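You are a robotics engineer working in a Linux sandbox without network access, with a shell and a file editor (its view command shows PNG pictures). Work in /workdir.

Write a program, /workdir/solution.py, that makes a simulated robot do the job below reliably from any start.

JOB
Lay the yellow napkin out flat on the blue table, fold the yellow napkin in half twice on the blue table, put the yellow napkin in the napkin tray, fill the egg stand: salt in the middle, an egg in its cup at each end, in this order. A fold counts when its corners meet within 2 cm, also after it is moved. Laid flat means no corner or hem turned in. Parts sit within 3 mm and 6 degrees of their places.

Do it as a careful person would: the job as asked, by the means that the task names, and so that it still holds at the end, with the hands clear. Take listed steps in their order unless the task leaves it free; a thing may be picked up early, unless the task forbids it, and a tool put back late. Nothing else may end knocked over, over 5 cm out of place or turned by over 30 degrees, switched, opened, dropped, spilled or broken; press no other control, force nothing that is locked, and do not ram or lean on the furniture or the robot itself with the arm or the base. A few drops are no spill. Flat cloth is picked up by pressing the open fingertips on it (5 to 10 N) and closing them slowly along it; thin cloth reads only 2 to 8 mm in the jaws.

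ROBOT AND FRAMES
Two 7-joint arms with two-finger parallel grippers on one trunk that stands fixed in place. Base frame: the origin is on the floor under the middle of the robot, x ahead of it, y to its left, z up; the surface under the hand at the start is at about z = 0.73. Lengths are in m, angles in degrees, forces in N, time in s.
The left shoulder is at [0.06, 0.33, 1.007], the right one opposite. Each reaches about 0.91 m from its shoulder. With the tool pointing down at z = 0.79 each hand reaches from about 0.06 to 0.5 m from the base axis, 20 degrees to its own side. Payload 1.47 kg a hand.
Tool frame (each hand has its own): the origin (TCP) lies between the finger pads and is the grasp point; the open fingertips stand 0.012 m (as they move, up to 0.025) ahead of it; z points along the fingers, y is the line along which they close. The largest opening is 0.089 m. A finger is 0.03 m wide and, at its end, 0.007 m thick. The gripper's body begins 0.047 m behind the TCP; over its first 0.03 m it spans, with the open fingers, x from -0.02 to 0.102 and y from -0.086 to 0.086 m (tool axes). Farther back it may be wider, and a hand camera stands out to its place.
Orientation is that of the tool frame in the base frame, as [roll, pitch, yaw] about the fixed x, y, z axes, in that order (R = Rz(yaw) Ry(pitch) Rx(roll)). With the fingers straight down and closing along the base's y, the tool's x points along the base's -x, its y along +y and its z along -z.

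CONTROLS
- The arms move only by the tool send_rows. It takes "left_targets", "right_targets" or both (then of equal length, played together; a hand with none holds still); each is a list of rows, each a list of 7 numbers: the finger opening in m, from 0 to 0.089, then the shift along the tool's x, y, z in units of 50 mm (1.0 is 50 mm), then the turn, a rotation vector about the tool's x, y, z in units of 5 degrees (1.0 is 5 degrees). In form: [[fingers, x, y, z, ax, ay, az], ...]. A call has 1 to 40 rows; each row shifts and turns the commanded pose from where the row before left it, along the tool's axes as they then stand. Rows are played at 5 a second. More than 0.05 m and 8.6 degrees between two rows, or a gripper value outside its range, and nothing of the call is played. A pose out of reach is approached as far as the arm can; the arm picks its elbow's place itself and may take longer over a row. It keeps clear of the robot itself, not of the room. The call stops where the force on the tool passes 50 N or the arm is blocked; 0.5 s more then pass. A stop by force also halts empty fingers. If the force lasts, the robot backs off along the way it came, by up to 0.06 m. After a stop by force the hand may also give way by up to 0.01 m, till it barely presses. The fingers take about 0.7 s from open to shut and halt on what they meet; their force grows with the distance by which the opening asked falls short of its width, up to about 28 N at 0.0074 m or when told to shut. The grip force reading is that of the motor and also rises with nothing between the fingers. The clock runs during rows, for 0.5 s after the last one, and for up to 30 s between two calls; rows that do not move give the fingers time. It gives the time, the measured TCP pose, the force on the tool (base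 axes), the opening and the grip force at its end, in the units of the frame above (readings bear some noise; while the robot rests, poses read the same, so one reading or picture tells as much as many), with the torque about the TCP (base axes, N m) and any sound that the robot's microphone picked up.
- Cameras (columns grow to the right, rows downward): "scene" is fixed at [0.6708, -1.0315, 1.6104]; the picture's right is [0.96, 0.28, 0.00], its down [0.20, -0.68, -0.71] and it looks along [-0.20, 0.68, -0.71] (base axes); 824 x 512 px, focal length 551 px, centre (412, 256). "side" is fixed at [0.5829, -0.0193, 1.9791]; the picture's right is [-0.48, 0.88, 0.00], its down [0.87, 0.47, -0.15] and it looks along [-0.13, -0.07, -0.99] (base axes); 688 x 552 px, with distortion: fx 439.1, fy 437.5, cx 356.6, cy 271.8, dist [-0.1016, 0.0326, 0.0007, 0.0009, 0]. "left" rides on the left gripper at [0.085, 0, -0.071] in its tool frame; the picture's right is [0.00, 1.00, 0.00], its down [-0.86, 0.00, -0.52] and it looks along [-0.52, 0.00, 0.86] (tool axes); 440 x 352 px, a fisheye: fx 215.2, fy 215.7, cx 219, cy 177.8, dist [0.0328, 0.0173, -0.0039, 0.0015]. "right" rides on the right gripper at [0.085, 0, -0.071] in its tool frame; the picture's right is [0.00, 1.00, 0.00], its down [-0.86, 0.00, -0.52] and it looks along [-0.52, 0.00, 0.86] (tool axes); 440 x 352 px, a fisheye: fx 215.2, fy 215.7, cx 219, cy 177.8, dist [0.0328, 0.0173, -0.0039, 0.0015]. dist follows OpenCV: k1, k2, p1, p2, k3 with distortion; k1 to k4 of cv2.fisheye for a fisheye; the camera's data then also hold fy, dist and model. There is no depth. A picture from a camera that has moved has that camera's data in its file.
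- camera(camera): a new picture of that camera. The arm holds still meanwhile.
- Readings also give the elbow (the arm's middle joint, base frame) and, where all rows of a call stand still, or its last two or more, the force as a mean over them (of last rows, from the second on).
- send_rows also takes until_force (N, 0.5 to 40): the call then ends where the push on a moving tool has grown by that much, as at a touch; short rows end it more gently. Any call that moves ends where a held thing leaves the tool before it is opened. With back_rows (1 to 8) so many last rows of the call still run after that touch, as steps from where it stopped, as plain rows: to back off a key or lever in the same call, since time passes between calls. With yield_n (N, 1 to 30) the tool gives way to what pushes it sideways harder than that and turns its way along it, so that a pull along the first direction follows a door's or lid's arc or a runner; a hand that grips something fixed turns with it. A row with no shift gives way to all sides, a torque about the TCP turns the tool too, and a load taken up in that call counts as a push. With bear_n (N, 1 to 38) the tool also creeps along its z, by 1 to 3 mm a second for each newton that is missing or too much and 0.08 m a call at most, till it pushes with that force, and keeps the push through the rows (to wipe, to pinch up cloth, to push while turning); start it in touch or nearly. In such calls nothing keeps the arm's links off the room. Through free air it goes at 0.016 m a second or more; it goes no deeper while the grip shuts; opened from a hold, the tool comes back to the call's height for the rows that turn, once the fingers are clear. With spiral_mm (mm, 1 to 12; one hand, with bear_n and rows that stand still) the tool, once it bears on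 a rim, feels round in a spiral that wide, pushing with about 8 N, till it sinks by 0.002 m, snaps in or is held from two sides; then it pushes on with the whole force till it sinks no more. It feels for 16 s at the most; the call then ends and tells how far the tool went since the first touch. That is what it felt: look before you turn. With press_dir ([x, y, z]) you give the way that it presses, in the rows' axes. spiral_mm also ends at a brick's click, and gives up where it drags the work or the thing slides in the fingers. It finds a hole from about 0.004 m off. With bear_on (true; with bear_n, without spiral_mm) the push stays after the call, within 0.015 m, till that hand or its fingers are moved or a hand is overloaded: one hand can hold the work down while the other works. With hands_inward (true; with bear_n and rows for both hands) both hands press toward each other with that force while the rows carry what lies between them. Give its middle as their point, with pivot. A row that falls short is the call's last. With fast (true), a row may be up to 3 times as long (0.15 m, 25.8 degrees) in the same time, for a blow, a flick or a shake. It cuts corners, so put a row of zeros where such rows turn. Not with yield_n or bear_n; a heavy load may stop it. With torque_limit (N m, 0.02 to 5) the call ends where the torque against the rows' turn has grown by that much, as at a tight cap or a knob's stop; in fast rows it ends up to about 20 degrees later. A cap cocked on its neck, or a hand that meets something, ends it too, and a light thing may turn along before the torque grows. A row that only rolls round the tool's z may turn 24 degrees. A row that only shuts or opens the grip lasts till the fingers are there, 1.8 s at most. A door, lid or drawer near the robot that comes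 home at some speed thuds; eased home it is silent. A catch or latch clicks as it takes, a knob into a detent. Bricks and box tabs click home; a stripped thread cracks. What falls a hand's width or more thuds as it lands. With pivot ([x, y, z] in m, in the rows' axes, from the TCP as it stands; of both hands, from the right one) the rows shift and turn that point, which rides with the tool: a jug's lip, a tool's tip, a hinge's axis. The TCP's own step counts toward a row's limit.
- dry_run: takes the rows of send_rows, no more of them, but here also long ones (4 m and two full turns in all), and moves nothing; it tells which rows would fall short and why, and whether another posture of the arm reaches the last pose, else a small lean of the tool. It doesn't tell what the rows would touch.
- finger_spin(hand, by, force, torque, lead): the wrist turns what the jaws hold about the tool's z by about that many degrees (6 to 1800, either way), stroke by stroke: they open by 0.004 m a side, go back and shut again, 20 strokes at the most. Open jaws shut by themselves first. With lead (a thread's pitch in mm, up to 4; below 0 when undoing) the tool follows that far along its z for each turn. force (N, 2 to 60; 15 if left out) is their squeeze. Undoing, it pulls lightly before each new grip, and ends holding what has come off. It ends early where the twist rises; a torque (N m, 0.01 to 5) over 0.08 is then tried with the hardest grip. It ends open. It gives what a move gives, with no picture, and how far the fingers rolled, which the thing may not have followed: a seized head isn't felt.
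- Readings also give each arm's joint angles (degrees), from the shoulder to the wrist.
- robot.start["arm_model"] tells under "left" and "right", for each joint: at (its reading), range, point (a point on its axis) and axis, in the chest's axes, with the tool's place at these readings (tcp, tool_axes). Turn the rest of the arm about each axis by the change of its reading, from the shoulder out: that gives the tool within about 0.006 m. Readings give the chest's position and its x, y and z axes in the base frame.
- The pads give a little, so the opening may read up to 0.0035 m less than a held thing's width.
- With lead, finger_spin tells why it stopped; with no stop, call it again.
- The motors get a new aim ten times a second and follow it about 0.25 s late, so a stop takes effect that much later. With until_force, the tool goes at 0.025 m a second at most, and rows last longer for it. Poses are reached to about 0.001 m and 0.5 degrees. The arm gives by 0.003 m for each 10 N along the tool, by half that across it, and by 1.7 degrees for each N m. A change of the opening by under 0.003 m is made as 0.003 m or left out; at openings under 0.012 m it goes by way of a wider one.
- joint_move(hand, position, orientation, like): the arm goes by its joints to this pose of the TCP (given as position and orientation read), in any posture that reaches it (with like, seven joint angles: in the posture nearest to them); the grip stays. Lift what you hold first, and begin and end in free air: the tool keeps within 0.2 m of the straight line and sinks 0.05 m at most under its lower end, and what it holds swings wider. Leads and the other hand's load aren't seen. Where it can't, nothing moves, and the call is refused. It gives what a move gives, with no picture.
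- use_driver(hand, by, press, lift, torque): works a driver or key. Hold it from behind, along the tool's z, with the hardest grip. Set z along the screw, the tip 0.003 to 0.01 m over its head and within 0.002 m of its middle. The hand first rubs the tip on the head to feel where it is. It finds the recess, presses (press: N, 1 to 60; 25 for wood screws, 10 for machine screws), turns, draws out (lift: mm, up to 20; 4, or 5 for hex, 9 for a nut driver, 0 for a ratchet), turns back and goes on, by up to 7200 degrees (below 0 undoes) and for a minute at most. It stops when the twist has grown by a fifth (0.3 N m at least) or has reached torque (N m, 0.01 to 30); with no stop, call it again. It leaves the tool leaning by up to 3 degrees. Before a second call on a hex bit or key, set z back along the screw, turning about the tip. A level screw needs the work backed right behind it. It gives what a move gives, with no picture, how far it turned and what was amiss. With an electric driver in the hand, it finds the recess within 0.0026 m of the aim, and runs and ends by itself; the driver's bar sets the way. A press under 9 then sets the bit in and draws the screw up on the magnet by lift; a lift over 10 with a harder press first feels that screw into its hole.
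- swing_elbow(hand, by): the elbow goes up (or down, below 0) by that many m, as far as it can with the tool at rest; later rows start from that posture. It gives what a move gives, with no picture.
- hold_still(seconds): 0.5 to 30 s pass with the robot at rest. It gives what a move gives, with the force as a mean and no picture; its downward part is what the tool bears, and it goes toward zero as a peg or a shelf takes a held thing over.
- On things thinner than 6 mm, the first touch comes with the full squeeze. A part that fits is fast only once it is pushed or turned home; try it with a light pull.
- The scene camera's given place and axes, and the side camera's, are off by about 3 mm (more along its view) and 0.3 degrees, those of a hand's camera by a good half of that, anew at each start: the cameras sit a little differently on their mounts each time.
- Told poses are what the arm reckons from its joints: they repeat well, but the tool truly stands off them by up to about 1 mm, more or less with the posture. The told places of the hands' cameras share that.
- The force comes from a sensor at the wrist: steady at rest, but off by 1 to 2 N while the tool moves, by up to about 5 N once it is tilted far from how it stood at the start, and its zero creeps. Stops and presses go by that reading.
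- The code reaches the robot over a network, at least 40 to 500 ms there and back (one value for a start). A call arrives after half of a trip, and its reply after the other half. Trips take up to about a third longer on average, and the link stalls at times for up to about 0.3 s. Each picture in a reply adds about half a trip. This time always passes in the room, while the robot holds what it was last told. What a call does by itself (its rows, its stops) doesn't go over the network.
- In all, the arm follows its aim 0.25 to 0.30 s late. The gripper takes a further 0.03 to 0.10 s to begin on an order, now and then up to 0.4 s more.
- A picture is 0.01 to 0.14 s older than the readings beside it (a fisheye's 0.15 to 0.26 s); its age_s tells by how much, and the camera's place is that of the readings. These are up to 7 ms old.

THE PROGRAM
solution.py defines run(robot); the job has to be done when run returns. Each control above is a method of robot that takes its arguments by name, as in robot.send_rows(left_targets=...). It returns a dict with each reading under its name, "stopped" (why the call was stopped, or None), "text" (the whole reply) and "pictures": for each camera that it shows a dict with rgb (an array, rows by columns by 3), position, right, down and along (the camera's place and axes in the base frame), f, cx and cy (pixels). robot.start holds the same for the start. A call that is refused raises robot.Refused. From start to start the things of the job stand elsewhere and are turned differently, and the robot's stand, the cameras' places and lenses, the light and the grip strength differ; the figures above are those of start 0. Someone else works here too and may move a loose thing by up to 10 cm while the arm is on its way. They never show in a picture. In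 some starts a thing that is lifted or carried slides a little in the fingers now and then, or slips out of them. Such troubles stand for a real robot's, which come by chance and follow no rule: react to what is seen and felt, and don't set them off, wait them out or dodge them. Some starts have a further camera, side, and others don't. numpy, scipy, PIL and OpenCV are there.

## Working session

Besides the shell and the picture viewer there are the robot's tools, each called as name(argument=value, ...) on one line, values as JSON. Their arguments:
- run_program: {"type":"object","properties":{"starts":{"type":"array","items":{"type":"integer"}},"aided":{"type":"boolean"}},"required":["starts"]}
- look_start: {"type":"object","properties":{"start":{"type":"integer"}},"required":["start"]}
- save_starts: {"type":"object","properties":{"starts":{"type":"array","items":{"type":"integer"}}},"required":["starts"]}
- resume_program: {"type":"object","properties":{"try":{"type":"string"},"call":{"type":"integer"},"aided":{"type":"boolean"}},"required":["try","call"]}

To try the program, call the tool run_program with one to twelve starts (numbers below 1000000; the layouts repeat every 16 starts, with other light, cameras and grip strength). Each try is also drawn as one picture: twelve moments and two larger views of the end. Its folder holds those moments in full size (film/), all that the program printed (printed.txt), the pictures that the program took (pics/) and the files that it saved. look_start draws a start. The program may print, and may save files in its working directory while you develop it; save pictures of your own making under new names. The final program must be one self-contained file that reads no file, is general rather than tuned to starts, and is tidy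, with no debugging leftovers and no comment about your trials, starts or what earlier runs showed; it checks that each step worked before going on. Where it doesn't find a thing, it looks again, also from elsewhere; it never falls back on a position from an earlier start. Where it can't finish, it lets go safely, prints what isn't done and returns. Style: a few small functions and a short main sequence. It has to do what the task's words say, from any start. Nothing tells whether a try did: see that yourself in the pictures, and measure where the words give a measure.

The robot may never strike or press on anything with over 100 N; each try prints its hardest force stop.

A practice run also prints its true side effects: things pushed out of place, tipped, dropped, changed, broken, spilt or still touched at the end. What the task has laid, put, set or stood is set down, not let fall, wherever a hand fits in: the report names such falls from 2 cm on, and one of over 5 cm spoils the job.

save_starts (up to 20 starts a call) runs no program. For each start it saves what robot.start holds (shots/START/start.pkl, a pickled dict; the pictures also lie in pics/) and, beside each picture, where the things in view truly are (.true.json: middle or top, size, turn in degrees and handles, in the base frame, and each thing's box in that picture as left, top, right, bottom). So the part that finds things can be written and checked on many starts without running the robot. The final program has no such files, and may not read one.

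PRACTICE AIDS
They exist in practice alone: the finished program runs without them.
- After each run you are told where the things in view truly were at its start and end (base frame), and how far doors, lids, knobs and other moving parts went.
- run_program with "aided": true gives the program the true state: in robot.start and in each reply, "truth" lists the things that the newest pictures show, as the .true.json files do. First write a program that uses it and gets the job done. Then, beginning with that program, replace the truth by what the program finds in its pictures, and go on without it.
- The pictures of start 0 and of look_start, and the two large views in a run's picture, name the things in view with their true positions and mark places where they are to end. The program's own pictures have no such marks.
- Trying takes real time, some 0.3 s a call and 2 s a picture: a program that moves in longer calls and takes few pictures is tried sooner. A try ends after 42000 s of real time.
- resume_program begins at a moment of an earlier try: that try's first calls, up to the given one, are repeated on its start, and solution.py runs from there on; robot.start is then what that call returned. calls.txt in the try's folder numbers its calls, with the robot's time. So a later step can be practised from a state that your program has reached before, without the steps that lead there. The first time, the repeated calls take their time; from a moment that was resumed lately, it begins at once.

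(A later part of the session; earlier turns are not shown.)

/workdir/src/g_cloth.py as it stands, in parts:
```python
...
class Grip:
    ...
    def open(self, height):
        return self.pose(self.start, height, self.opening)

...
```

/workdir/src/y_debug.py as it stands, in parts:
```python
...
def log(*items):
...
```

run_program(starts=[144,145,147,148,149,151,152,154,155,156,157,159], aided=true)

```text
start 144: the program ran to its end; ended at 898 s after 481 calls; force stops 0; side effects: none; picture: runs/058_start144/film.png
truly, at the start (base frame, m): yellow napkin middle [0.49, -0.239, 0.754], its own corners [[0.557, -0.243, 0.731], [0.499, -0.328, 0.733], [0.45, -0.306, 0.731], [0.51, -0.154, 0.731]], 19% lying open; blue table top [0.551, -0.215, 0.73], turned -90.0 degrees; tray top [0.43, -0.536, 0.736], turned -84.0 degrees; egg cup middle [0.474, 0.206, 0.753], turned -118.0 degrees; boiled egg middle [0.346, 0.148, 0.762], turned -98.0 degrees; egg cup middle [0.442, -0.053, 0.753], turned 177.0 degrees; boiled egg middle [0.454, 0.088, 0.758], turned -89.0 degrees; salt shaker middle [0.361, -0.059, 0.76], turned 162.0 degrees; pulp egg holder middle [0.341, 0.111, 0.74], turned -98.0 degrees; egg stand middle [0.565, 0.12, 0.74], turned -90.0 degrees; napkin tray middle [0.43, -0.536, 0.744], turned -84.0 degrees; radio tuning knob middle [0.599, 0.531, 0.956], turned to 0.0 degrees (shut 0.0, open 270.0)
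truly, at the end (base frame, m): yellow napkin middle [0.462, -0.503, 0.74], its own corners [[0.535, -0.429, 0.737], [0.534, -0.423, 0.737], [0.53, -0.433, 0.743], [0.517, -0.412, 0.753]], 25% lying open; blue table top [0.551, -0.215, 0.73], turned -90.0 degrees; tray top [0.43, -0.536, 0.736], turned -84.0 degrees; egg cup middle [0.566, 0.184, 0.764], turned -178.0 degrees; boiled egg middle [0.566, 0.184, 0.793], turned -143.0 degrees; egg cup middle [0.565, 0.056, 0.764], turned 131.0 degrees; boiled egg middle [0.566, 0.056, 0.793], turned -132.0 degrees; salt shaker middle [0.566, 0.119, 0.771], turned 115.0 degrees; egg stand middle [0.565, 0.12, 0.74], turned -90.0 degrees; pulp egg holder middle [0.341, 0.111, 0.74], turned -98.0 degrees; napkin tray middle [0.43, -0.536, 0.744], turned -84.0 degrees; radio tuning knob middle [0.599, 0.531, 0.956], turned to 0.0 degrees (shut 0.0, open 270.0); radio volume knob middle [0.599, 0.578, 0.956], turned to 0.0 degrees (shut 0.0, open 270.0); coaster drawer middle [0.46, 0.575, 0.775], slid to 0.0 (shut 0.0, open 0.328)
truly, parts that move: radio tuning knob turns from 0 (shut) to 270 (open) degrees: 0 at the start, 0 to 0 on the way, 0 at the end; radio volume knob turns from 0 (shut) to 270 (open) degrees: 0 at the start, 0 to 0 on the way, 0 at the end; terrace window handle turns from 0 (shut) to 90 (open) degrees: 0 at the start, 0 to 0 on the way, 0 at the end; coaster drawer slides from 0 (shut) to 328 (open) mm: 0 at the start, 0 to 0 on the way, 0 at the end

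start 145: the program ran to its end; ended at 1141 s after 708 calls; force stops 0; side effects: none; picture: runs/058_start145/film.png
truly, at the start (base frame, m): yellow napkin middle [0.66, -0.182, 0.751], its own corners [[0.703, -0.204, 0.731], [0.646, -0.265, 0.731], [0.611, -0.209, 0.768], [0.715, -0.07, 0.731]], 21% lying open; blue table top [0.651, -0.165, 0.73], turned -90.0 degrees; tray top [0.56, -0.497, 0.736], turned -75.0 degrees; egg cup middle [0.543, 0.257, 0.753], turned 40.0 degrees; boiled egg middle [0.379, 0.292, 0.75], turned -137.0 degrees; egg cup middle [0.585, 0.114, 0.753], turned -8.0 degrees; boiled egg middle [0.453, 0.145, 0.762], turned -89.0 degrees; salt shaker middle [0.634, 0.031, 0.76], turned 63.0 degrees; pulp egg holder middle [0.453, 0.182, 0.74], turned -89.0 degrees; egg stand middle [0.665, 0.17, 0.74], turned -90.0 degrees
truly, at the end (base frame, m): yellow napkin middle [0.59, -0.455, 0.74], its own corners [[0.644, -0.359, 0.759], [0.633, -0.367, 0.739], [0.644, -0.361, 0.742], [0.637, -0.363, 0.754]], 24% lying open; blue table top [0.651, -0.165, 0.73], turned -90.0 degrees; tray top [0.56, -0.497, 0.736], turned -75.0 degrees; egg cup middle [0.665, 0.234, 0.764], turned -7.0 degrees; boiled egg middle [0.666, 0.235, 0.793], turned 92.0 degrees; egg cup middle [0.665, 0.106, 0.764], turned -84.0 degrees; boiled egg middle [0.666, 0.106, 0.793], turned -133.0 degrees; salt shaker middle [0.665, 0.169, 0.771], turned -19.0 degrees; egg stand middle [0.665, 0.17, 0.74], turned -90.0 degrees; pulp egg holder middle [0.453, 0.182, 0.74], turned -89.0 degrees; radio tuning knob middle [0.699, 0.581, 0.956], turned to 0.0 degrees (shut 0.0, open 270.0); napkin tray middle [0.56, -0.497, 0.744], turned -75.0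 degrees; radio volume knob middle [0.699, 0.628, 0.956], turned to 0.0 degrees (shut 0.0, open 270.0); coaster drawer middle [0.56, 0.625, 0.775], slid to 0.0 (shut 0.0, open 0.328)
truly, parts that move: radio tuning knob turns from 0 (shut) to 270 (open) degrees: 0 at the start, 0 to 0 on the way, 0 at the end; radio volume knob turns from 0 (shut) to 270 (open) degrees: 0 at the start, 0 to 0 on the way, 0 at the end; coaster drawer slides from 0 (shut) to 328 (open) mm: 0 at the start, 0 to 0 on the way, 0 at the end

start 147: the program ran to its end; ended at 1174 s after 700 calls; force stops 0; side effects: none; picture: runs/058_start147/film.png
truly, at the start (base frame, m): yellow napkin middle [0.527, -0.235, 0.749], its own corners [[0.6, -0.24, 0.731], [0.586, -0.324, 0.734], [0.511, -0.295, 0.731], [0.529, -0.136, 0.731]], 23% lying open; blue table top [0.601, -0.215, 0.73], turned -90.0 degrees; tray top [0.605, -0.518, 0.736], turned -95.0 degrees; egg cup middle [0.522, 0.104, 0.753], turned -3.0 degrees; boiled egg middle [0.345, 0.152, 0.758], turned 54.0 degrees; egg cup middle [0.594, -0.033, 0.753], turned 9.0 degrees; boiled egg middle [0.422, -0.063, 0.758], turned -116.0 degrees; salt shaker middle [0.435, 0.258, 0.76], turned 151.0 degrees; pulp egg holder middle [0.4, 0.12, 0.74], turned -90.0 degrees; egg stand middle [0.615, 0.12, 0.74], turned -90.0 degrees
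truly, at the end (base frame, m): yellow napkin middle [0.51, -0.562, 0.757], its own corners [[0.503, -0.587, 0.757], [0.495, -0.647, 0.747], [0.506, -0.501, 0.739], [0.491, -0.488, 0.742]], 25% lying open; blue table top [0.601, -0.215, 0.73], turned -90.0 degrees; tray top [0.605, -0.518, 0.736], turned -95.0 degrees; egg cup middle [0.615, 0.056, 0.764], turned -50.0 degrees; boiled egg middle [0.616, 0.185, 0.793], turned -37.0 degrees; egg cup middle [0.615, 0.183, 0.764], turned -52.0 degrees; boiled egg middle [0.615, 0.055, 0.793], turned -163.0 degrees; salt shaker middle [0.615, 0.12, 0.771], turned 149.0 degrees; egg stand middle [0.615, 0.12, 0.74], turned -90.0 degrees; pulp egg holder middle [0.402, 0.121, 0.74], turned -89.0 degrees; radio tuning knob middle [0.649, 0.531, 0.956], turned to 0.0 degrees (shut 0.0, open 270.0); napkin tray middle [0.605, -0.518, 0.744], turned -95.0 degrees; radio volume knob middle [0.649, 0.578, 0.956], turned to 0.0 degrees (shut 0.0, open 270.0); coaster drawer middle [0.51, 0.575, 0.775], slid to 0.0 (shut 0.0, open 0.328)
truly, parts that move: radio tuning knob turns from 0 (shut) to 270 (open) degrees: 0 at the start, 0 to 0 on the way, 0 at the end; terrace window handle turns from 0 (shut) to 90 (open) degrees: 0 at the start, 0 to 0 on the way, 0 at the end; radio volume knob turns from 0 (shut) to 270 (open) degrees: 0 at the start, 0 to 0 on the way, 0 at the end; coaster drawer slides from 0 (shut) to 328 (open) mm: 0 at the start, 0 to 0 on the way, 0 at the end
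Starting on the napkin again: the napkin does not lie flat
The napkin is not done: there is no room to tow the napkin into the tray

start 148: the program ran to its end; ended at 773 s after 430 calls; force stops 0; side effects: none; picture: runs/058_start148/film.png
truly, at the start (base frame, m): yellow napkin middle [0.632, -0.195, 0.751], its own corners [[0.671, -0.238, 0.731], [0.616, -0.306, 0.732], [0.579, -0.185, 0.731], [0.68, -0.11, 0.731]], 18% lying open; blue table top [0.701, -0.165, 0.73], turned -90.0 degrees; tray top [0.714, -0.423, 0.736], turned -76.0 degrees; egg cup middle [0.56, 0.301, 0.753], turned -84.0 degrees; boiled egg middle [0.482, 0.296, 0.758], turned -25.0 degrees; egg cup middle [0.555, 0.047, 0.753], turned -51.0 degrees; boiled egg middle [0.476, -0.036, 0.758], turned 89.0 degrees; salt shaker middle [0.631, 0.272, 0.76], turned -178.0 degrees; pulp egg holder middle [0.5, 0.17, 0.74], turned -90.0 degrees; egg stand middle [0.715, 0.17, 0.74], turned -90.0 degrees
truly, at the end (base frame, m): yellow napkin middle [0.681, -0.428, 0.74], its own corners [[0.592, -0.36, 0.747], [0.594, -0.361, 0.737], [0.595, -0.357, 0.737], [0.596, -0.361, 0.747]], 24% lying open; blue table top [0.701, -0.165, 0.73], turned -90.0 degrees; tray top [0.723, -0.454, 0.736], turned -81.0 degrees; egg cup middle [0.717, 0.246, 0.764], turned -79.0 degrees; boiled egg middle [0.717, 0.246, 0.793], turned -17.0 degrees; egg cup middle [0.729, 0.119, 0.764], turned -85.0 degrees; boiled egg middle [0.731, 0.12, 0.793], turned -121.0 degrees; salt shaker middle [0.723, 0.181, 0.771], turned 158.0 degrees; egg stand middle [0.723, 0.182, 0.74], turned -84.0 degrees; pulp egg holder middle [0.501, 0.171, 0.74], turned -90.0 degrees; radio tuning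 knob middle [0.749, 0.581, 0.956], turned to 0.0 degrees (shut 0.0, open 270.0); radio volume knob middle [0.749, 0.628, 0.956], turned to 0.0 degrees (shut 0.0, open 270.0); coaster drawer middle [0.61, 0.625, 0.775], slid to 0.0 (shut 0.0, open 0.328)
truly, parts that move: terrace window handle turns from 0 (shut) to 90 (open) degrees: 0 at the start, 0 to 0 on the way, 0 at the end; radio tuning knob turns from 0 (shut) to 270 (open) degrees: 0 at the start, 0 to 0 on the way, 0 at the end; radio volume knob turns from 0 (shut) to 270 (open) degrees: 0 at the start, 0 to 0 on the way, 0 at the end; coaster drawer slides from 0 (shut) to 328 (open) mm: 0 at the start, 0 to 0 on the way, 0 at the end

start 149: the program ran to its end; ended at 521 s after 302 calls; force stops 0; side effects: none; picture: runs/058_start149/film.png
truly, at the start (base frame, m): yellow napkin middle [0.441, -0.096, 0.751], its own corners [[0.516, -0.093, 0.731], [0.486, -0.186, 0.731], [0.426, -0.164, 0.731], [0.433, 0.031, 0.731]], 21% lying open; blue table top [0.551, -0.115, 0.73], turned -90.0 degrees; tray top [0.452, -0.367, 0.736], turned -117.0 degrees; egg cup middle [0.428, 0.334, 0.753], turned -98.0 degrees; boiled egg middle [0.327, 0.326, 0.758], turned 25.0 degrees; egg cup middle [0.352, 0.102, 0.753], turned 173.0 degrees; boiled egg middle [0.328, 0.242, 0.75], turned -71.0 degrees; salt shaker middle [0.49, 0.053, 0.76], turned 147.0 degrees; pulp egg holder middle [0.419, 0.221, 0.74], turned -97.0 degrees; egg stand middle [0.565, 0.22, 0.74], turned -90.0 degrees; napkin tray middle [0.452, -0.367, 0.744], turned -117.0 degrees
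truly, at the end (base frame, m): yellow napkin middle [0.437, -0.318, 0.74], its own corners [[0.399, -0.215, 0.74], [0.409, -0.214, 0.746], [0.411, -0.215, 0.745], [0.4, -0.215, 0.742]], 25% lying open; blue table top [0.551, -0.115, 0.73], turned -90.0 degrees; tray top [0.452, -0.367, 0.736], turned -117.0 degrees; egg cup middle [0.566, 0.284, 0.764], turned -97.0 degrees; boiled egg middle [0.566, 0.284, 0.793], turned 11.0 degrees; egg cup middle [0.566, 0.155, 0.764], turned 142.0 degrees; boiled egg middle [0.567, 0.156, 0.793], turned 55.0 degrees; salt shaker middle [0.565, 0.22, 0.771], turned 102.0 degrees; pulp egg holder middle [0.419, 0.221, 0.74], turned -97.0 degrees; egg stand middle [0.565, 0.22, 0.74], turned -90.0 degrees; napkin tray middle [0.452, -0.367, 0.744], turned -117.0 degrees; radio tuning knob middle [0.599, 0.631, 0.956], turned to 0.0 degrees (shut 0.0, open 270.0); radio volume knob middle [0.599, 0.678, 0.956], turned to 0.0 degrees (shut 0.0, open 270.0); coaster drawer middle [0.46, 0.675, 0.775], slid to 0.0 (shut 0.0, open 0.328)
truly, parts that move: terrace window handle turns from 0 (shut) to 90 (open) degrees: 0 at the start, 0 to 0 on the way, 0 at the end; radio tuning knob turns from 0 (shut) to 270 (open) degrees: 0 at the start, 0 to 0 on the way, 0 at the end; radio volume knob turns from 0 (shut) to 270 (open) degrees: 0 at the start, 0 to 0 on the way, 0 at the end; coaster drawer slides from 0 (shut) to 328 (open) mm: 0 at the start, 0 to 0 on the way, 0 at the end

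start 151: the program ran to its end; ended at 635 s after 403 calls; force stops 0; side effects: none; picture: runs/058_start151/film.png
truly, at the start (base frame, m): yellow napkin middle [0.61, -0.187, 0.752], its own corners [[0.663, -0.22, 0.731], [0.599, -0.284, 0.731], [0.578, -0.206, 0.731], [0.649, -0.074, 0.731]], 19% lying open; blue table top [0.651, -0.165, 0.73], turned -90.0 degrees; tray top [0.677, -0.481, 0.736], turned -117.0 degrees; egg cup middle [0.484, 0.292, 0.753], turned 33.0 degrees; boiled egg middle [0.376, 0.256, 0.758], turned -129.0 degrees; egg cup middle [0.562, 0.012, 0.753], turned -1.0 degrees; boiled egg middle [0.43, 0.025, 0.758], turned 55.0 degrees; salt shaker middle [0.579, 0.206, 0.76], turned 4.0 degrees; pulp egg holder middle [0.45, 0.17, 0.74], turned -90.0 degrees; egg stand middle [0.665, 0.17, 0.74], turned -90.0 degrees
truly, at the end (base frame, m): yellow napkin middle [0.668, -0.433, 0.739], its own corners [[0.631, -0.33, 0.748], [0.63, -0.327, 0.75], [0.636, -0.332, 0.75], [0.641, -0.332, 0.745]], 25% lying open; blue table top [0.651, -0.165, 0.73], turned -90.0 degrees; tray top [0.677, -0.481, 0.736], turned -117.0 degrees; egg cup middle [0.665, 0.233, 0.764], turned 33.0 degrees; boiled egg middle [0.665, 0.233, 0.793], turned -171.0 degrees; egg cup middle [0.665, 0.107, 0.764], turned 15.0 degrees; boiled egg middle [0.665, 0.108, 0.793], turned 12.0 degrees; salt shaker middle [0.666, 0.171, 0.771], turned -101.0 degrees; egg stand middle [0.665, 0.17, 0.74], turned -90.0 degrees; pulp egg holder middle [0.45, 0.17, 0.74], turned -90.0 degrees; radio tuning knob middle [0.699, 0.581, 0.956], turned to 0.0 degrees (shut 0.0, open 270.0); coaster drawer middle [0.56, 0.625, 0.775], slid to 0.0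 (shut 0.0, open 0.328)
truly, parts that move: terrace window handle turns from 0 (shut) to 90 (open) degrees: 0 at the start, 0 to 0 on the way, 0 at the end; radio tuning knob turns from 0 (shut) to 270 (open) degrees: 0 at the start, 0 to 0 on the way, 0 at the end; radio volume knob turns from 0 (shut) to 270 (open) degrees: 0 at the start, 0 to 0 on the way, 0 at the end; coaster drawer slides from 0 (shut) to 328 (open) mm: 0 at the start, 0 to 0 on the way, 0 at the end

start 152: the program ran to its end; ended at 1424 s after 915 calls; force stops 0; side effects: none; picture: runs/058_start152/film.png
truly, at the start (base frame, m): yellow napkin middle [0.485, -0.098, 0.751], its own corners [[0.549, -0.125, 0.731], [0.49, -0.2, 0.731], [0.411, -0.129, 0.733], [0.476, 0.02, 0.731]], 19% lying open; blue table top [0.551, -0.065, 0.73], turned -90.0 degrees; tray top [0.56, -0.363, 0.736], turned -90.0 degrees; egg cup middle [0.475, 0.34, 0.753], turned 97.0 degrees; boiled egg middle [0.403, 0.39, 0.758], turned -10.0 degrees; egg cup middle [0.381, 0.051, 0.753], turned 180.0 degrees; boiled egg middle [0.289, 0.247, 0.758], turned -166.0 degrees; salt shaker middle [0.434, 0.254, 0.76], turned -173.0 degrees; pulp egg holder middle [0.35, 0.27, 0.74], turned -90.0 degrees; egg stand middle [0.565, 0.27, 0.74], turned -90.0 degrees; napkin tray middle [0.56, -0.363, 0.744], turned -90.0 degrees
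truly, at the end (base frame, m): yellow napkin middle [0.418, -0.045, 0.735], its own corners [[0.339, 0.033, 0.736], [0.343, 0.003, 0.74], [0.348, 0.039, 0.739], [0.338, 0.027, 0.736]], 25% lying open; blue table top [0.551, -0.065, 0.73], turned -90.0 degrees; tray top [0.56, -0.364, 0.736], turned -90.0 degrees; egg cup middle [0.566, 0.335, 0.764], turned 38.0 degrees; boiled egg middle [0.566, 0.206, 0.793], turned -12.0 degrees; egg cup middle [0.566, 0.206, 0.764], turned 134.0 degrees; boiled egg middle [0.565, 0.335, 0.793], turned 104.0 degrees; salt shaker middle [0.566, 0.271, 0.771], turned 142.0 degrees; egg stand middle [0.565, 0.27, 0.74], turned -90.0 degrees; pulp egg holder middle [0.35, 0.27, 0.74], turned -90.0 degrees; radio tuning knob middle [0.599, 0.681, 0.956], turned to 0.0 degrees (shut 0.0, open 270.0); napkin tray middle [0.56, -0.364, 0.744], turned -90.0 degrees; coaster drawer middle [0.46, 0.725, 0.775], slid to 0.0 (shut 0.0, open 0.328)
truly, parts that move: terrace window handle turns from 0 (shut) to 90 (open) degrees: 0 at the start, 0 to 0 on the way, 0 at the end; radio tuning knob turns from 0 (shut) to 270 (open) degrees: 0 at the start, 0 to 0 on the way, 0 at the end; radio volume knob turns from 0 (shut) to 270 (open) degrees: 0 at the start, 0 to 0 on the way, 0 at the end; coaster drawer slides from 0 (shut) to 328 (open) mm: 0 at the start, 0 to 0 on the way, 0 at the end
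The napkin is not done: the napkin is not folded neatly

start 154: the program ran to its end; ended at 1211 s after 697 calls; force stops 0; side effects: none; picture: runs/058_start154/film.png
truly, at the start (base frame, m): yellow napkin middle [0.613, -0.121, 0.754], its own corners [[0.644, -0.15, 0.731], [0.582, -0.214, 0.731], [0.576, -0.161, 0.757], [0.643, 0.006, 0.732]], 17% lying open; blue table top [0.651, -0.165, 0.73], turned -90.0 degrees; tray top [0.63, -0.507, 0.736], turned -95.0 degrees; egg cup middle [0.584, 0.235, 0.753], turned -3.0 degrees; boiled egg middle [0.5, 0.274, 0.758], turned -174.0 degrees; egg cup middle [0.589, 0.133, 0.753], turned 89.0 degrees; boiled egg middle [0.442, 0.044, 0.762], turned -106.0 degrees; salt shaker middle [0.464, 0.184, 0.76], turned -172.0 degrees; pulp egg holder middle [0.453, 0.08, 0.74], turned -106.0 degrees; egg stand middle [0.665, 0.17, 0.74], turned -90.0 degrees
truly, at the end (base frame, m): yellow napkin middle [0.6, -0.479, 0.74], its own corners [[0.534, -0.395, 0.76], [0.537, -0.393, 0.744], [0.526, -0.393, 0.746], [0.526, -0.406, 0.738]], 25% lying open; blue table top [0.651, -0.165, 0.73], turned -90.0 degrees; tray top [0.63, -0.507, 0.736], turned -95.0 degrees; egg cup middle [0.666, 0.234, 0.764], turned -78.0 degrees; boiled egg middle [0.666, 0.234, 0.793], turned 132.0 degrees; egg cup middle [0.666, 0.105, 0.764], turned -1.0 degrees; boiled egg middle [0.666, 0.105, 0.793], turned -153.0 degrees; salt shaker middle [0.665, 0.17, 0.771], turned -172.0 degrees; egg stand middle [0.665, 0.17, 0.74], turned -90.0 degrees; pulp egg holder middle [0.453, 0.08, 0.74], turned -106.0 degrees; radio tuning knob middle [0.699, 0.581, 0.956], turned to 0.0 degrees (shut 0.0, open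 270.0); radio volume knob middle [0.699, 0.628, 0.956], turned to 0.0 degrees (shut 0.0, open 270.0); coaster drawer middle [0.56, 0.625, 0.775], slid to 0.0 (shut 0.0, open 0.328); napkin tray middle [0.63, -0.507, 0.744], turned -95.0 degrees
truly, parts that move: terrace window handle turns from 0 (shut) to 90 (open) degrees: 0 at the start, 0 to 0 on the way, 0 at the end; radio tuning knob turns from 0 (shut) to 270 (open) degrees: 0 at the start, 0 to 0 on the way, 0 at the end; radio volume knob turns from 0 (shut) to 270 (open) degrees: 0 at the start, 0 to 0 on the way, 0 at the end; coaster drawer slides from 0 (shut) to 328 (open) mm: 0 at the start, 0 to 0 on the way, 0 at the end

start 155: the program ran to its end; ended at 1474 s after 858 calls; force stops 0; side effects: none; picture: runs/058_start155/film.png
truly, at the start (base frame, m): yellow napkin middle [0.586, -0.097, 0.75], its own corners [[0.643, -0.094, 0.731], [0.609, -0.175, 0.731], [0.544, -0.145, 0.731], [0.567, 0.007, 0.731]], 20% lying open; blue table top [0.651, -0.065, 0.73], turned -90.0 degrees; tray top [0.579, -0.402, 0.736], turned -88.0 degrees; egg cup middle [0.463, 0.395, 0.753], turned 86.0 degrees; boiled egg middle [0.392, 0.281, 0.758], turned 26.0 degrees; egg cup middle [0.656, 0.126, 0.753], turned -5.0 degrees; boiled egg middle [0.475, 0.134, 0.758], turned -78.0 degrees; salt shaker middle [0.571, 0.206, 0.76], turned -23.0 degrees; pulp egg holder middle [0.45, 0.27, 0.74], turned -90.0 degrees; egg stand middle [0.665, 0.27, 0.74], turned -90.0 degrees; napkin tray middle [0.579, -0.402, 0.744], turned -88.0 degrees
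truly, at the end (base frame, m): yellow napkin middle [0.543, -0.369, 0.74], its own corners [[0.461, -0.297, 0.752], [0.46, -0.298, 0.752], [0.466, -0.291, 0.746], [0.463, -0.3, 0.737]], 24% lying open; blue table top [0.651, -0.065, 0.73], turned -90.0 degrees; tray top [0.579, -0.402, 0.736], turned -88.0 degrees; egg cup middle [0.665, 0.333, 0.764], turned 86.0 degrees; boiled egg middle [0.664, 0.334, 0.793], turned -63.0 degrees; egg cup middle [0.665, 0.206, 0.764], turned -19.0 degrees; boiled egg middle [0.665, 0.207, 0.793], turned -127.0 degrees; salt shaker middle [0.665, 0.269, 0.771], turned -69.0 degrees; egg stand middle [0.665, 0.27, 0.74], turned -90.0 degrees; pulp egg holder middle [0.45, 0.272, 0.74], turned -90.0 degrees; radio tuning knob middle [0.699, 0.681, 0.956], turned to 0.0 degrees (shut 0.0, open 270.0); napkin tray middle [0.579, -0.402, 0.744], turned -88.0 degrees; radio volume knob middle [0.699, 0.728, 0.956], turned to 0.0 degrees (shut 0.0, open 270.0); coaster drawer middle [0.56, 0.725, 0.775], slid to 0.0 (shut 0.0, open 0.328)
truly, parts that move: terrace window handle turns from 0 (shut) to 90 (open) degrees: 0 at the start, 0 to 0 on the way, 0 at the end; radio tuning knob turns from 0 (shut) to 270 (open) degrees: 0 at the start, 0 to 0 on the way, 0 at the end; radio volume knob turns from 0 (shut) to 270 (open) degrees: 0 at the start, 0 to 0 on the way, 0 at the end; coaster drawer slides from 0 (shut) to 328 (open) mm: 0 at the start, 0 to 0 on the way, 0 at the end

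start 156: the program ran to its end; ended at 978 s after 621 calls; force stops 0; side effects: none; picture: runs/058_start156/film.png
truly, at the start (base frame, m): yellow napkin middle [0.696, -0.058, 0.748], its own corners [[0.765, -0.05, 0.731], [0.751, -0.138, 0.738], [0.677, -0.128, 0.738], [0.694, 0.047, 0.731]], 20% lying open; blue table top [0.701, -0.065, 0.73], turned -90.0 degrees; tray top [0.678, -0.331, 0.736], turned -109.0 degrees; egg cup middle [0.597, 0.397, 0.753], turned 177.0 degrees; boiled egg middle [0.516, 0.381, 0.758], turned -133.0 degrees; egg cup middle [0.755, 0.12, 0.753], turned 128.0 degrees; boiled egg middle [0.442, 0.225, 0.758], turned -25.0 degrees; salt shaker middle [0.603, 0.241, 0.76], turned 26.0 degrees; pulp egg holder middle [0.5, 0.27, 0.74], turned -90.0 degrees; egg stand middle [0.715, 0.27, 0.74], turned -90.0 degrees; napkin tray middle [0.678, -0.331, 0.744], turned -109.0 degrees
truly, at the end (base frame, m): yellow napkin middle [0.655, -0.283, 0.74], its own corners [[0.608, -0.183, 0.748], [0.609, -0.187, 0.737], [0.613, -0.185, 0.737], [0.608, -0.185, 0.748]], 25% lying open; blue table top [0.701, -0.065, 0.73], turned -90.0 degrees; tray top [0.678, -0.331, 0.736], turned -109.0 degrees; egg cup middle [0.714, 0.346, 0.764], turned 180.0 degrees; boiled egg middle [0.718, 0.219, 0.793], turned -129.0 degrees; egg cup middle [0.718, 0.219, 0.764], turned 71.0 degrees; boiled egg middle [0.714, 0.347, 0.793], turned -124.0 degrees; salt shaker middle [0.715, 0.282, 0.771], turned -2.0 degrees; egg stand middle [0.715, 0.282, 0.74], turned -87.0 degrees; pulp egg holder middle [0.5, 0.27, 0.74], turned -90.0 degrees; radio tuning knob middle [0.749, 0.681, 0.956], turned to 0.0 degrees (shut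 0.0, open 270.0); radio volume knob middle [0.749, 0.728, 0.956], turned to 0.0 degrees (shut 0.0, open 270.0); coaster drawer middle [0.61, 0.725, 0.775], slid to 0.0 (shut 0.0, open 0.328); napkin tray middle [0.678, -0.331, 0.744], turned -109.0 degrees
truly, parts that move: terrace window handle turns from 0 (shut) to 90 (open) degrees: 0 at the start, 0 to 0 on the way, 0 at the end; radio tuning knob turns from 0 (shut) to 270 (open) degrees: 0 at the start, 0 to 0 on the way, 0 at the end; radio volume knob turns from 0 (shut) to 270 (open) degrees: 0 at the start, 0 to 0 on the way, 0 at the end; coaster drawer slides from 0 (shut) to 328 (open) mm: 0 at the start, 0 to 0 on the way, 0 at the end

start 157: the program ran to its end; ended at 1469 s after 731 calls; force stops 0; side effects: es salt on the floor; picture: runs/058_start157/film.png
truly, at the start (base frame, m): yellow napkin middle [0.632, -0.211, 0.75], its own corners [[0.666, -0.26, 0.731], [0.593, -0.302, 0.73], [0.58, -0.207, 0.731], [0.685, -0.146, 0.731]], 18% lying open; blue table top [0.651, -0.215, 0.73], turned -90.0 degrees; tray top [0.689, -0.506, 0.736], turned -79.0 degrees; egg cup middle [0.542, 0.233, 0.753], turned -166.0 degrees; boiled egg middle [0.45, 0.157, 0.762], turned -90.0 degrees; egg cup middle [0.583, 0.006, 0.753], turned -171.0 degrees; boiled egg middle [0.483, -0.074, 0.758], turned 115.0 degrees; salt shaker middle [0.417, -0.091, 0.76], turned 143.0 degrees; pulp egg holder middle [0.45, 0.12, 0.74], turned -90.0 degrees; egg stand middle [0.665, 0.12, 0.74], turned -90.0 degrees
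truly, at the end (base frame, m): yellow napkin middle [0.561, -0.173, 0.732], its own corners [[0.413, -0.009, 0.745], [0.417, -0.336, 0.742], [0.72, -0.34, 0.745], [0.717, -0.02, 0.744]], 97% lying open; blue table top [0.651, -0.215, 0.73], turned -90.0 degrees; tray top [0.689, -0.506, 0.736], turned -79.0 degrees; egg cup middle [0.542, 0.233, 0.753], turned -166.0 degrees; boiled egg middle [0.451, 0.158, 0.762], turned -89.0 degrees; egg cup middle [0.568, 0.082, 0.753], turned 160.0 degrees; boiled egg middle [0.452, 0.085, 0.762], turned 71.0 degrees; salt shaker middle [0.393, -0.235, 0.016], turned -149.0 degrees; egg stand middle [0.665, 0.12, 0.74], turned -90.0 degrees; pulp egg holder middle [0.452, 0.121, 0.74], turned -89.0 degrees
truly, parts that move: terrace window handle turns from 0 (shut) to 90 (open) degrees: 0 at the start, 0 to 0 on the way, 0 at the end; radio tuning knob turns from 0 (shut) to 270 (open) degrees: 0 at the start, 0 to 0 on the way, 0 at the end; radio volume knob turns from 0 (shut) to 270 (open) degrees: 0 at the start, 0 to 0 on the way, 0 at the end; coaster drawer slides from 0 (shut) to 328 (open) mm: 0 at the start, 0 to 0 on the way, 0 at the end
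Starting on the napkin again: the napkin does not lie flat
The napkin is not done: the napkin is not folded neatly
The egg stand is not done: the salt is not in its place in the egg stand

start 159: the program ran to its end; ended at 1483 s after 830 calls; force stops 0; side effects: none; picture: runs/058_start159/film.png
truly, at the start (base frame, m): yellow napkin middle [0.637, -0.146, 0.753], its own corners [[0.696, -0.152, 0.731], [0.639, -0.251, 0.731], [0.569, -0.185, 0.731], [0.654, -0.028, 0.731]], 17% lying open; tray top [0.654, -0.475, 0.736], turned -124.0 degrees; egg cup middle [0.565, 0.18, 0.753], turned -57.0 degrees; boiled egg middle [0.456, 0.262, 0.758], turned 104.0 degrees; egg cup middle [0.595, 0.029, 0.753], turned -93.0 degrees; boiled egg middle [0.465, 0.129, 0.762], turned -76.0 degrees; salt shaker middle [0.451, -0.056, 0.76], turned -99.0 degrees; pulp egg holder middle [0.456, 0.165, 0.74], turned -76.0 degrees; egg stand middle [0.665, 0.17, 0.74], turned -90.0 degrees
truly, at the end (base frame, m): yellow napkin middle [0.43, -0.143, 0.733], its own corners [[0.346, -0.279, 0.723], [0.365, -0.299, 0.745], [0.366, 0.022, 0.732], [0.364, 0.03, 0.73]], 46% lying open; blue table top [0.651, -0.165, 0.73], turned -90.0 degrees; tray top [0.654, -0.475, 0.736], turned -124.0 degrees; egg cup middle [0.665, 0.106, 0.764], turned -101.0 degrees; boiled egg middle [0.665, 0.235, 0.793], turned 161.0 degrees; egg cup middle [0.664, 0.234, 0.764], turned -107.0 degrees; boiled egg middle [0.665, 0.106, 0.793], turned -124.0 degrees; salt shaker middle [0.665, 0.172, 0.771], turned -143.0 degrees; egg stand middle [0.665, 0.171, 0.74], turned -90.0 degrees; pulp egg holder middle [0.456, 0.165, 0.74], turned -76.0 degrees; radio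 tuning knob middle [0.699, 0.581, 0.956], turned to 0.0 degrees (shut 0.0, open 270.0); radio volume knob middle [0.699, 0.628, 0.956], turned to 0.0 degrees (shut 0.0, open 270.0); coaster drawer middle [0.56, 0.625, 0.775], slid to 0.0 (shut 0.0, open 0.328); napkin tray middle [0.654, -0.475, 0.744], turned -124.0 degrees
truly, parts that move: terrace window handle turns from 0 (shut) to 90 (open) degrees: 0 at the start, 0 to 0 on the way, 0 at the end; radio tuning knob turns from 0 (shut) to 270 (open) degrees: 0 at the start, 0 to 0 on the way, 0 at the end; radio volume knob turns from 0 (shut) to 270 (open) degrees: 0 at the start, 0 to 0 on the way, 0 at the end; coaster drawer slides from 0 (shut) to 328 (open) mm: 0 at the start, 0 to 0 on the way, 0 at the end
The napkin is not done: the napkin is not folded neatly
```

```bash
cd /workdir; cat > dev/sum.py <<'E'
import re,glob,ast,sys,numpy as np
for d in sorted(glob.glob('runs/%s_start*'%sys.argv[1])):
    out=[]
    for l in open(d+'/log.txt').read().split('\n'):
        w=l.split()
        if len(w)<2: continue
        t=int(float(w[0])) if re.match(r'[\d.]+$',w[0]) else 0
        if w[1]=='BAR': out.append('b' if 'whole' not in l else 'W')
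        if w[1]=='SMOOTH': out.append('s')
        if w[1]=='LOST': out.append('L')
        if w[1]=='UNFOLD': out.append('u')
        if w[1]=='SLIDE': out.append('>')
        if w[1]=='OVERHANG': out.append('o')
        if w[1]=='FOLD': out.append('F' if 'lane' in l else 'G%d'%(float(w[3])*1000))
        if w[1]=='HALF': out.append(' H%d '%(float(w[2])*1000))
        if w[1]=='QUARTER': out.append(' Q%d'%(float(w[2])*1000))
        if w[1]=='TRUTH' and w[2]=='close': out.append('=%s'%w[4])
        if w[1]=='FLAW': out.append(' f%d@%d\n      '%(float(w[2])*1000,t))
        if w[1]=='TRUTH' and w[2] in('stowed','end'): out.append(' %s:%s'%(w[2],w[4]))
        if w[1]=='WALLS': out.append(' wall:%s'%w[2])
        if w[1] in('SHORT','STOP') and 'changed by as much' not in l: out.append('!')
    print(d[-3:],' ',''.join(out))
E
python3 dev/sum.py 058
```

```text
144   bbWssF H11 >oG80 Q16=9 f21@376
      bubbbsF H13 >oG80 Q13=27 f16@644
       stowed:28 wall:28 wall:29 end:29 end:29
145   bbWsF H7 >oG80 Q12=15 f17@268
      bubWbWWbss>F H8 >oG80 Q10=20 f24@623
      bubWss>F H6 >oG80 Q8=33 f16@868
       stowed:23 wall:23 wall:24 end:24 end:24
147   bbWs>F H9 >oG80G80 Q148 f1000@349
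      bbbbbbbbbb Q130 f1000@663
      bbbWssWssF H14 >oG80 Q5=22 f10@958
       stowed:23 end:159 end:159
148   bbbWWsssF H10 >oG80 Q5=12 f10@394
       stowed:13 wall:13 wall:11 end:11! end:11
149   bbbF H9 >oG80 Q9=14 f15@282
       stowed:15 wall:15 wall:13 end:13 end:13
151   bbbssbss>F H6 >oG80G80G80 Q8=20 f8@422
       stowed:11 wall:11 wall:13 end:13 end:13
152   bbssWssWsssF H15  Q180 f1000@294
      bubsbssWsWF H11 >oG80 Q17=49 f23@603
      bubWsWsWsWsWssF H9 >oG80 Q9=23 f23@1024
      bubbbW>F H12 >oG80 Q9=36 f27@1279
       end:36 end:36
154   bbWssbs>F H9 >oG80 Q27=40 f32@355
      bubbsF H12 >oG80 Q66 f1000@572
      bbbbb!bbs>F H9 >oG80 Q16=34 f16@928
       stowed:26 wall:26 wall:26 end:26! end:26
155   bbWsF H11 >oG80 Q14=12 f19@332
      bubbbW!LbbWss>F H12 >oG80 Q24=37 f30@709
      bubWss>F H8 >oG80 Q9=35 f18@972
      bubbs>F H13 >oG80 Q9=18 f17@1224
       stowed:15 wall:15 wall:15 end:15 end:15
156   bbWsWsbsF H8 >oG80 Q9=33 f26@340
      bubbF H14 >oG80 Q30 f1000@515
      buWbbbF H7 >oG80 Q4=11 f7@765
       stowed:10 wall:10 wall:12 end:12 end:12
157   !bbs>F H10 >oG80 Q12=16 f18@416
      bubWbWLbss>F H9 >oG80 Q14=33 f23@840
      bubWsssbsbsbbWWWb Q168 f1000@1286
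       end:451 end:451
159   bbWs>F H12 >oG80 Q23=23 f33@338
      bubbWWs>F H19  Q184 f1000@571
      bubsF H18  Q183 f1000@671
      bubbbbbsF H13 >oG80 Q14=39 f28@990
      bubbbssbs>F H17  Q174 f1000@1262
       end:328 end:329
```

```bash
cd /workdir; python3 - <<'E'
import glob,cv2,numpy as np
T=[]
for d in sorted(glob.glob('runs/058_start*')):
    for k,f in enumerate(sorted(glob.glob(d+'/close_*.png'))):
        im=cv2.imread(f); w=im.shape[1]//2
        a=im[:,:w].copy(); g=(im[:,w:,1]>250)&(im[:,w:,0]<30); a[g]=(0,255,0)
        a=a[20:,50:]; cv2.putText(a,f'{d[-3:]}#{k}',(5,25),0,.7,(255,255,255),2); cv2.putText(a,'',(5,50),0,.7,(0,0,0),2)
        a[-45:,:60]=im[-45:,:60]
        T.append(cv2.resize(a,None,fx=.8,fy=.8))
T+=[T[0]*0]*(-len(T)%6)
cv2.imwrite('v/m.jpg',np.vstack([np.hstack(T[i:i+6]) for i in range(0,len(T),6)]),[1,88])
E
```

```text
(no output)
```

View /workdir/v/m.jpg

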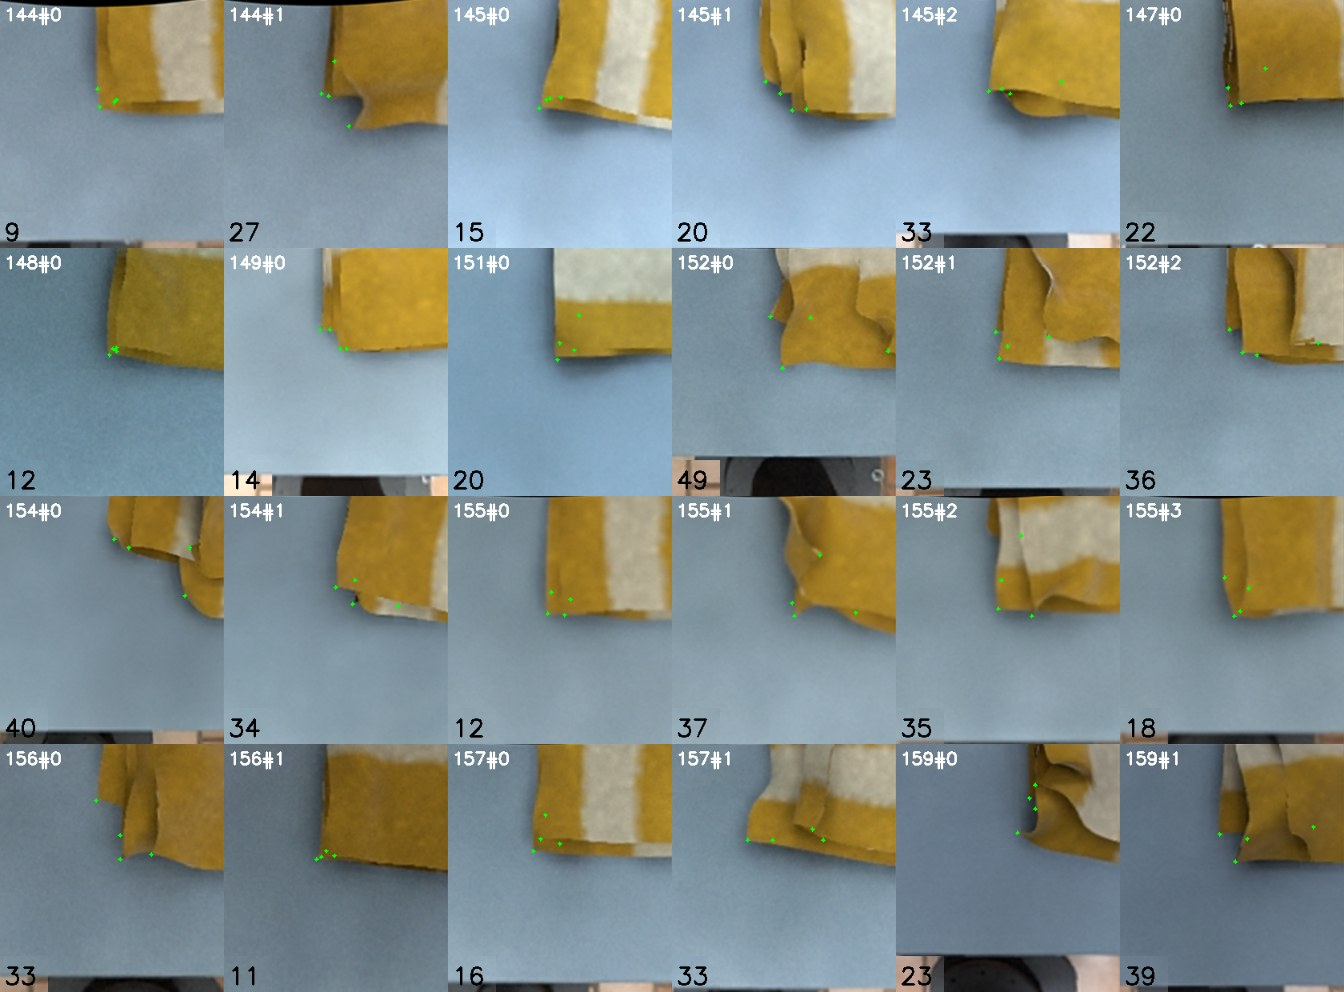

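```bash
cd /workdir; cat > dev/trace.py <<'E'
"""per attempt: corners before fold 1 (NL NR FR FL: shortening mm / height mm), pairs after fold 1 and before fold 2, final"""
import re,glob,ast,sys,numpy as np
from scipy import spatial,optimize
def own(l):
    m=re.search(r'own=(\[\[.*?\]\])',l); return np.array(ast.literal_eval(m.group(1))) if m else None
def tup(v): return '(%3.0f%4.0f%4.0f)'%tuple(v*1000)
for d in sorted(sum([glob.glob('runs/%s_start*'%a) for a in sys.argv[1:]],[])):
    L=open(d+'/log.txt').read().split('\n'); stage=0; row=''; quad=None; nb=0
    for l in L:
        w=l.split()
        if len(w)<3: continue
        if w[1]=='quad': quad=np.array(ast.literal_eval(l[l.index('[['):]))
        if w[1]=='view': vc=own(l); vn=w[2]
        if w[1]=='BAR': nb+=1
        if w[1]=='FOLD' and 'lane' in l:
            c=vc; m=c[:,:2].mean(0); o=[np.argmax((c[:,:2]-m)@v) for v in ((-1,1),(-1,-1),(1,-1),(1,1))]
            q=[quad[np.linalg.norm(quad-c[k,:2],axis=1).argmin()] for k in o]
            row=f'{d[-3:]} v{int(vn):02d} b{nb:<2} '+' '.join('%2.0f/%-2.0f'%(np.linalg.norm(a-c[k,:2])*1000,(c[k,2]-.731)*1000) for a,k in zip(q,o)); stage=1
        if w[1]=='HALF':
            c=vc; row+=' |1 '+tup(c[o[0]]-c[o[3]])+tup(c[o[1]]-c[o[2]])
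        if w[1]=='FOLD' and 'lane' not in l and stage==1:
            c=vc; row+=' |2 '+tup(c[o[0]]-c[o[3]])+tup(c[o[1]]-c[o[2]]); stage=2
        if w[1]=='QUARTER' and stage:
            c=vc; s=spatial.distance.pdist(c).max()*1000
            if s<70: row+=' |Q '+''.join(tup(c[k]-(*c[:,:2].mean(0),.731)) for k in o)
            print(row,'%.0f'%s); stage=0
E
python3 dev/trace.py 058
```

```text
144 v11 b3   5/9   4/0   6/0   6/0  |1 (  1  -1   1)(  3   7   1) |2 ( -2  -2   3)( -4  -5  10) |Q (  5   4   0)( -1  -3   2)( -3   3   0)( -0  -4   0) 9
144 v26 b7   7/1   3/5  12/12  5/0  |1 (  3  -3  -2)( 12   4  13) |2 ( -2  -3  -1)(-21 -12  18) |Q (  0   5   0)(-13  -6   9)( 13  -0   8)( -1   2   0) 27
145 v07 b3   3/2   1/0   4/4  10/13 |1 (  4   5  -2)( 10   1   2) |2 (  7  -4  -5)( -1  -8   9) |Q (  0   1   0)(  1   0  14)( -3   4  12)(  1  -5   1) 15
145 v27 b10  3/0   4/0  13/18 14/14 |1 ( -2   0   5)( 13   2   6) |2 (  1   1   5)( -8 -13  17) |Q (  7   8   9)( -4  -8  13)( -5  -3   5)(  2   2   7) 20
145 v43 b13  5/0   1/0  16/0  13/0  |1 ( 11  -8   7)( -6  -5   1) |2 ( -9 -12   7)( -5   7   1) |Q (  3 -20   1)( -1  11  11)(  0   6  11)( -2   2   0) 33
147 v15 b3   7/1  14/8   6/1  10/0  |1 (  7  -1 -11)( 19   7   0) |2 (  0  -7 -11)(-13 -24  17) 286
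147 v45 b18 18/12  4/4   8/11  6/10 |1 ( 26  -8  27)(-11   9  17) |2 ( -5 -26  25)(-15  18  12) |Q (  1   5   4)( -5   0  14)(  9 -11   3)( -6   4   8) 22
148 v12 b5   3/4   4/0   4/0   8/0  |1 (  1   2   3)(  9   5  -3) |2 (  3  -1   1)(  4  -7  -1) |Q (  0   0   0)(  1  -1  12)( -2   2  11)( -1  -2   0) 12
149 v07 b3   8/0   6/0   6/10  8/12 |1 ( 13   0   3)(  6  -1   2) |2 ( -1   0   5)( -8 -11  15) |Q (  4   6   2)( -4  -5   1)( -4  -3   0)(  4   2   2) 14
151 v15 b4  10/4   1/0   6/12 15/4  |1 ( -1 -18  14)( -3   4   2) |2 (-17  -1  14)(  4   2   1) |Q ( 11  -5   6)( -0   3   9)( -7   4   9)( -3  -3   9) 20
152 v16 b4  15/7   4/5   5/0   8/6  |1 ( 10  -7  10)( -3   3  -2) 332
152 v29 b9  11/10  5/6   3/8  21/18 |1 ( 26  12   8)( 42  11  22) |2 ( 12 -28   7)(  3 -38  15) |Q (  9   0   0)( -5 -30  10)(-12  12   3)(  9  17  10) 49
152 v52 b16  9/8  10/6   5/5   7/1  |1 (  3  -3   7)( 23   9   0) |2 ( -2  -4   7)(  2 -16  21) |Q (  5   7   0)(  3 -14   9)( -6   6   5)( -1   2   2) 23
152 v68 b21  4/0   1/0   6/6  14/5  |1 (  3   5   3)( 23   2   5) |2 (  5  -3   4)( -7 -25  29) |Q (  6  13   8)(  1 -23   9)( -3   8   5)( -4   1   5) 36
154 v10 b4   8/0  11/3  10/0  18/0  |1 ( -3  -2  -6)( 14  13  10) |2 (  0   1  -7)(  8 -16  19) |Q (  7  17   9)(  4 -14   6)(  4  11   7)(-16 -14  -1) 40
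154 v24 b7   4/6   6/0   7/0  22/5  |1 (  3  13   8)(  1  17  -7) |2 ( 12  -2   8)( 10  -6  16) 107
154 v42 b14  7/0   7/6   8/9   5/14 |1 (  5  -5   7)(  3   1  19) |2 ( -5  -9   6)(-16   1  23) |Q ( -5 -17   0)(  3  11  18)(  6   2   2)( -4   3   4) 34
155 v09 b3   4/0   1/0   3/5  10/0  |1 (  8   3  -3)(  8  -2   3) |2 (  4  -8  -3)( -9  -7   8) |Q (  5   3   0)( -4  -2   5)( -4   5   0)(  2  -5   0) 12
155 v30 b11  6/7  18/19 12/0   6/8  |1 ( -1   1   9)( -3  22  11) |2 (  0   2   9)( 19   5  32) |Q ( -2   8   0)( 16   1  27)( -7   8   8)( -6 -18   4) 37
155 v46 b14 25/0   1/0   2/0   6/2  |1 ( 22  -2  -3)( 18  -2   5) |2 ( -3 -24  -4)( -8 -15  18) |Q ( 21  -3   1)(-13  -8   6)(-10   6   4)(  2   5   1) 35
155 v62 b17 23/10  5/2   9/1  11/18 |1 ( 25 -17  19)( 15  -4  -6) |2 (-20 -24  14)(  1  -8  -3) |Q (  4  -6   0)( -5  -1  12)( -7   1  12)(  8   5   9) 18
156 v11 b5   1/3   6/0   5/9   5/0  |1 ( -5  -7   0)( 18   7   4) |2 ( -6   5   0)(  9 -19   4) |Q ( 15  10   0)( -7 -11  14)( -9   1  13)(  0  -0   0) 33
156 v24 b8   3/11  4/0   5/9   6/4  |1 (  0  -1  13)( -2   0   6) |2 ( -5   7  10)( -4   4   2) |Q ( -3   6   2)( 10  12  18)(  7   5   8)(-14 -23   2) 45
156 v38 b13  4/0   5/0   7/0   4/2  |1 (  3   8   3)( 18   1   0) |2 (  8  -5   2)( -2 -17   4) |Q (  2  -1   0)( -0   2   8)( -1   3   7)( -0  -5   0) 11
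157 v15 b2   4/0   4/0   3/11 11/10 |1 (  5   0   1)(  3   7   2) |2 ( -1  -5   1)(  2  -5  12) |Q (  9  -0   4)( -1   2   5)( -6   5   0)( -3  -6   1) 16
157 v36 b8   8/8  20/13  2/6   9/9  |1 ( 77   5  12)( 25   9  16) |2 ( -1 -78  12)(  7 -26  15) |Q ( -1 -15   0)(  3  -8  15)( -1  17   8)( -1   7   6) 33
159 v09 b3  11/3   3/6   1/6  16/8  |1 (  5   0   6)(  6   5  10) |2 (  0  -8   6)(-15  -6  16) |Q (  4  -1   0)(  8  -2  12)(-11   5   0)( -1  -2   5) 23
159 v26 b8  10/1   6/0   4/8  20/17 |1 ( -5   6   5)( 24  18  -4) 333
159 v32 b10 15/4   7/0   8/6   5/5  |1 ( -5   3   6)(  6  14  -3) 330
159 v44 b16 10/2   4/0   9/15 28/9  |1 (  3   9  17)( 22   9   7) |2 ( 10  -5  17)(  8 -23   9) |Q (  3  14   0)(  6 -24   8)( -9   8  12)(  1   3  10) 39
159 v63 b21 11/0  20/4  11/0  19/12 |1 (  3  -8   3)( 19 -21  22) 328
```

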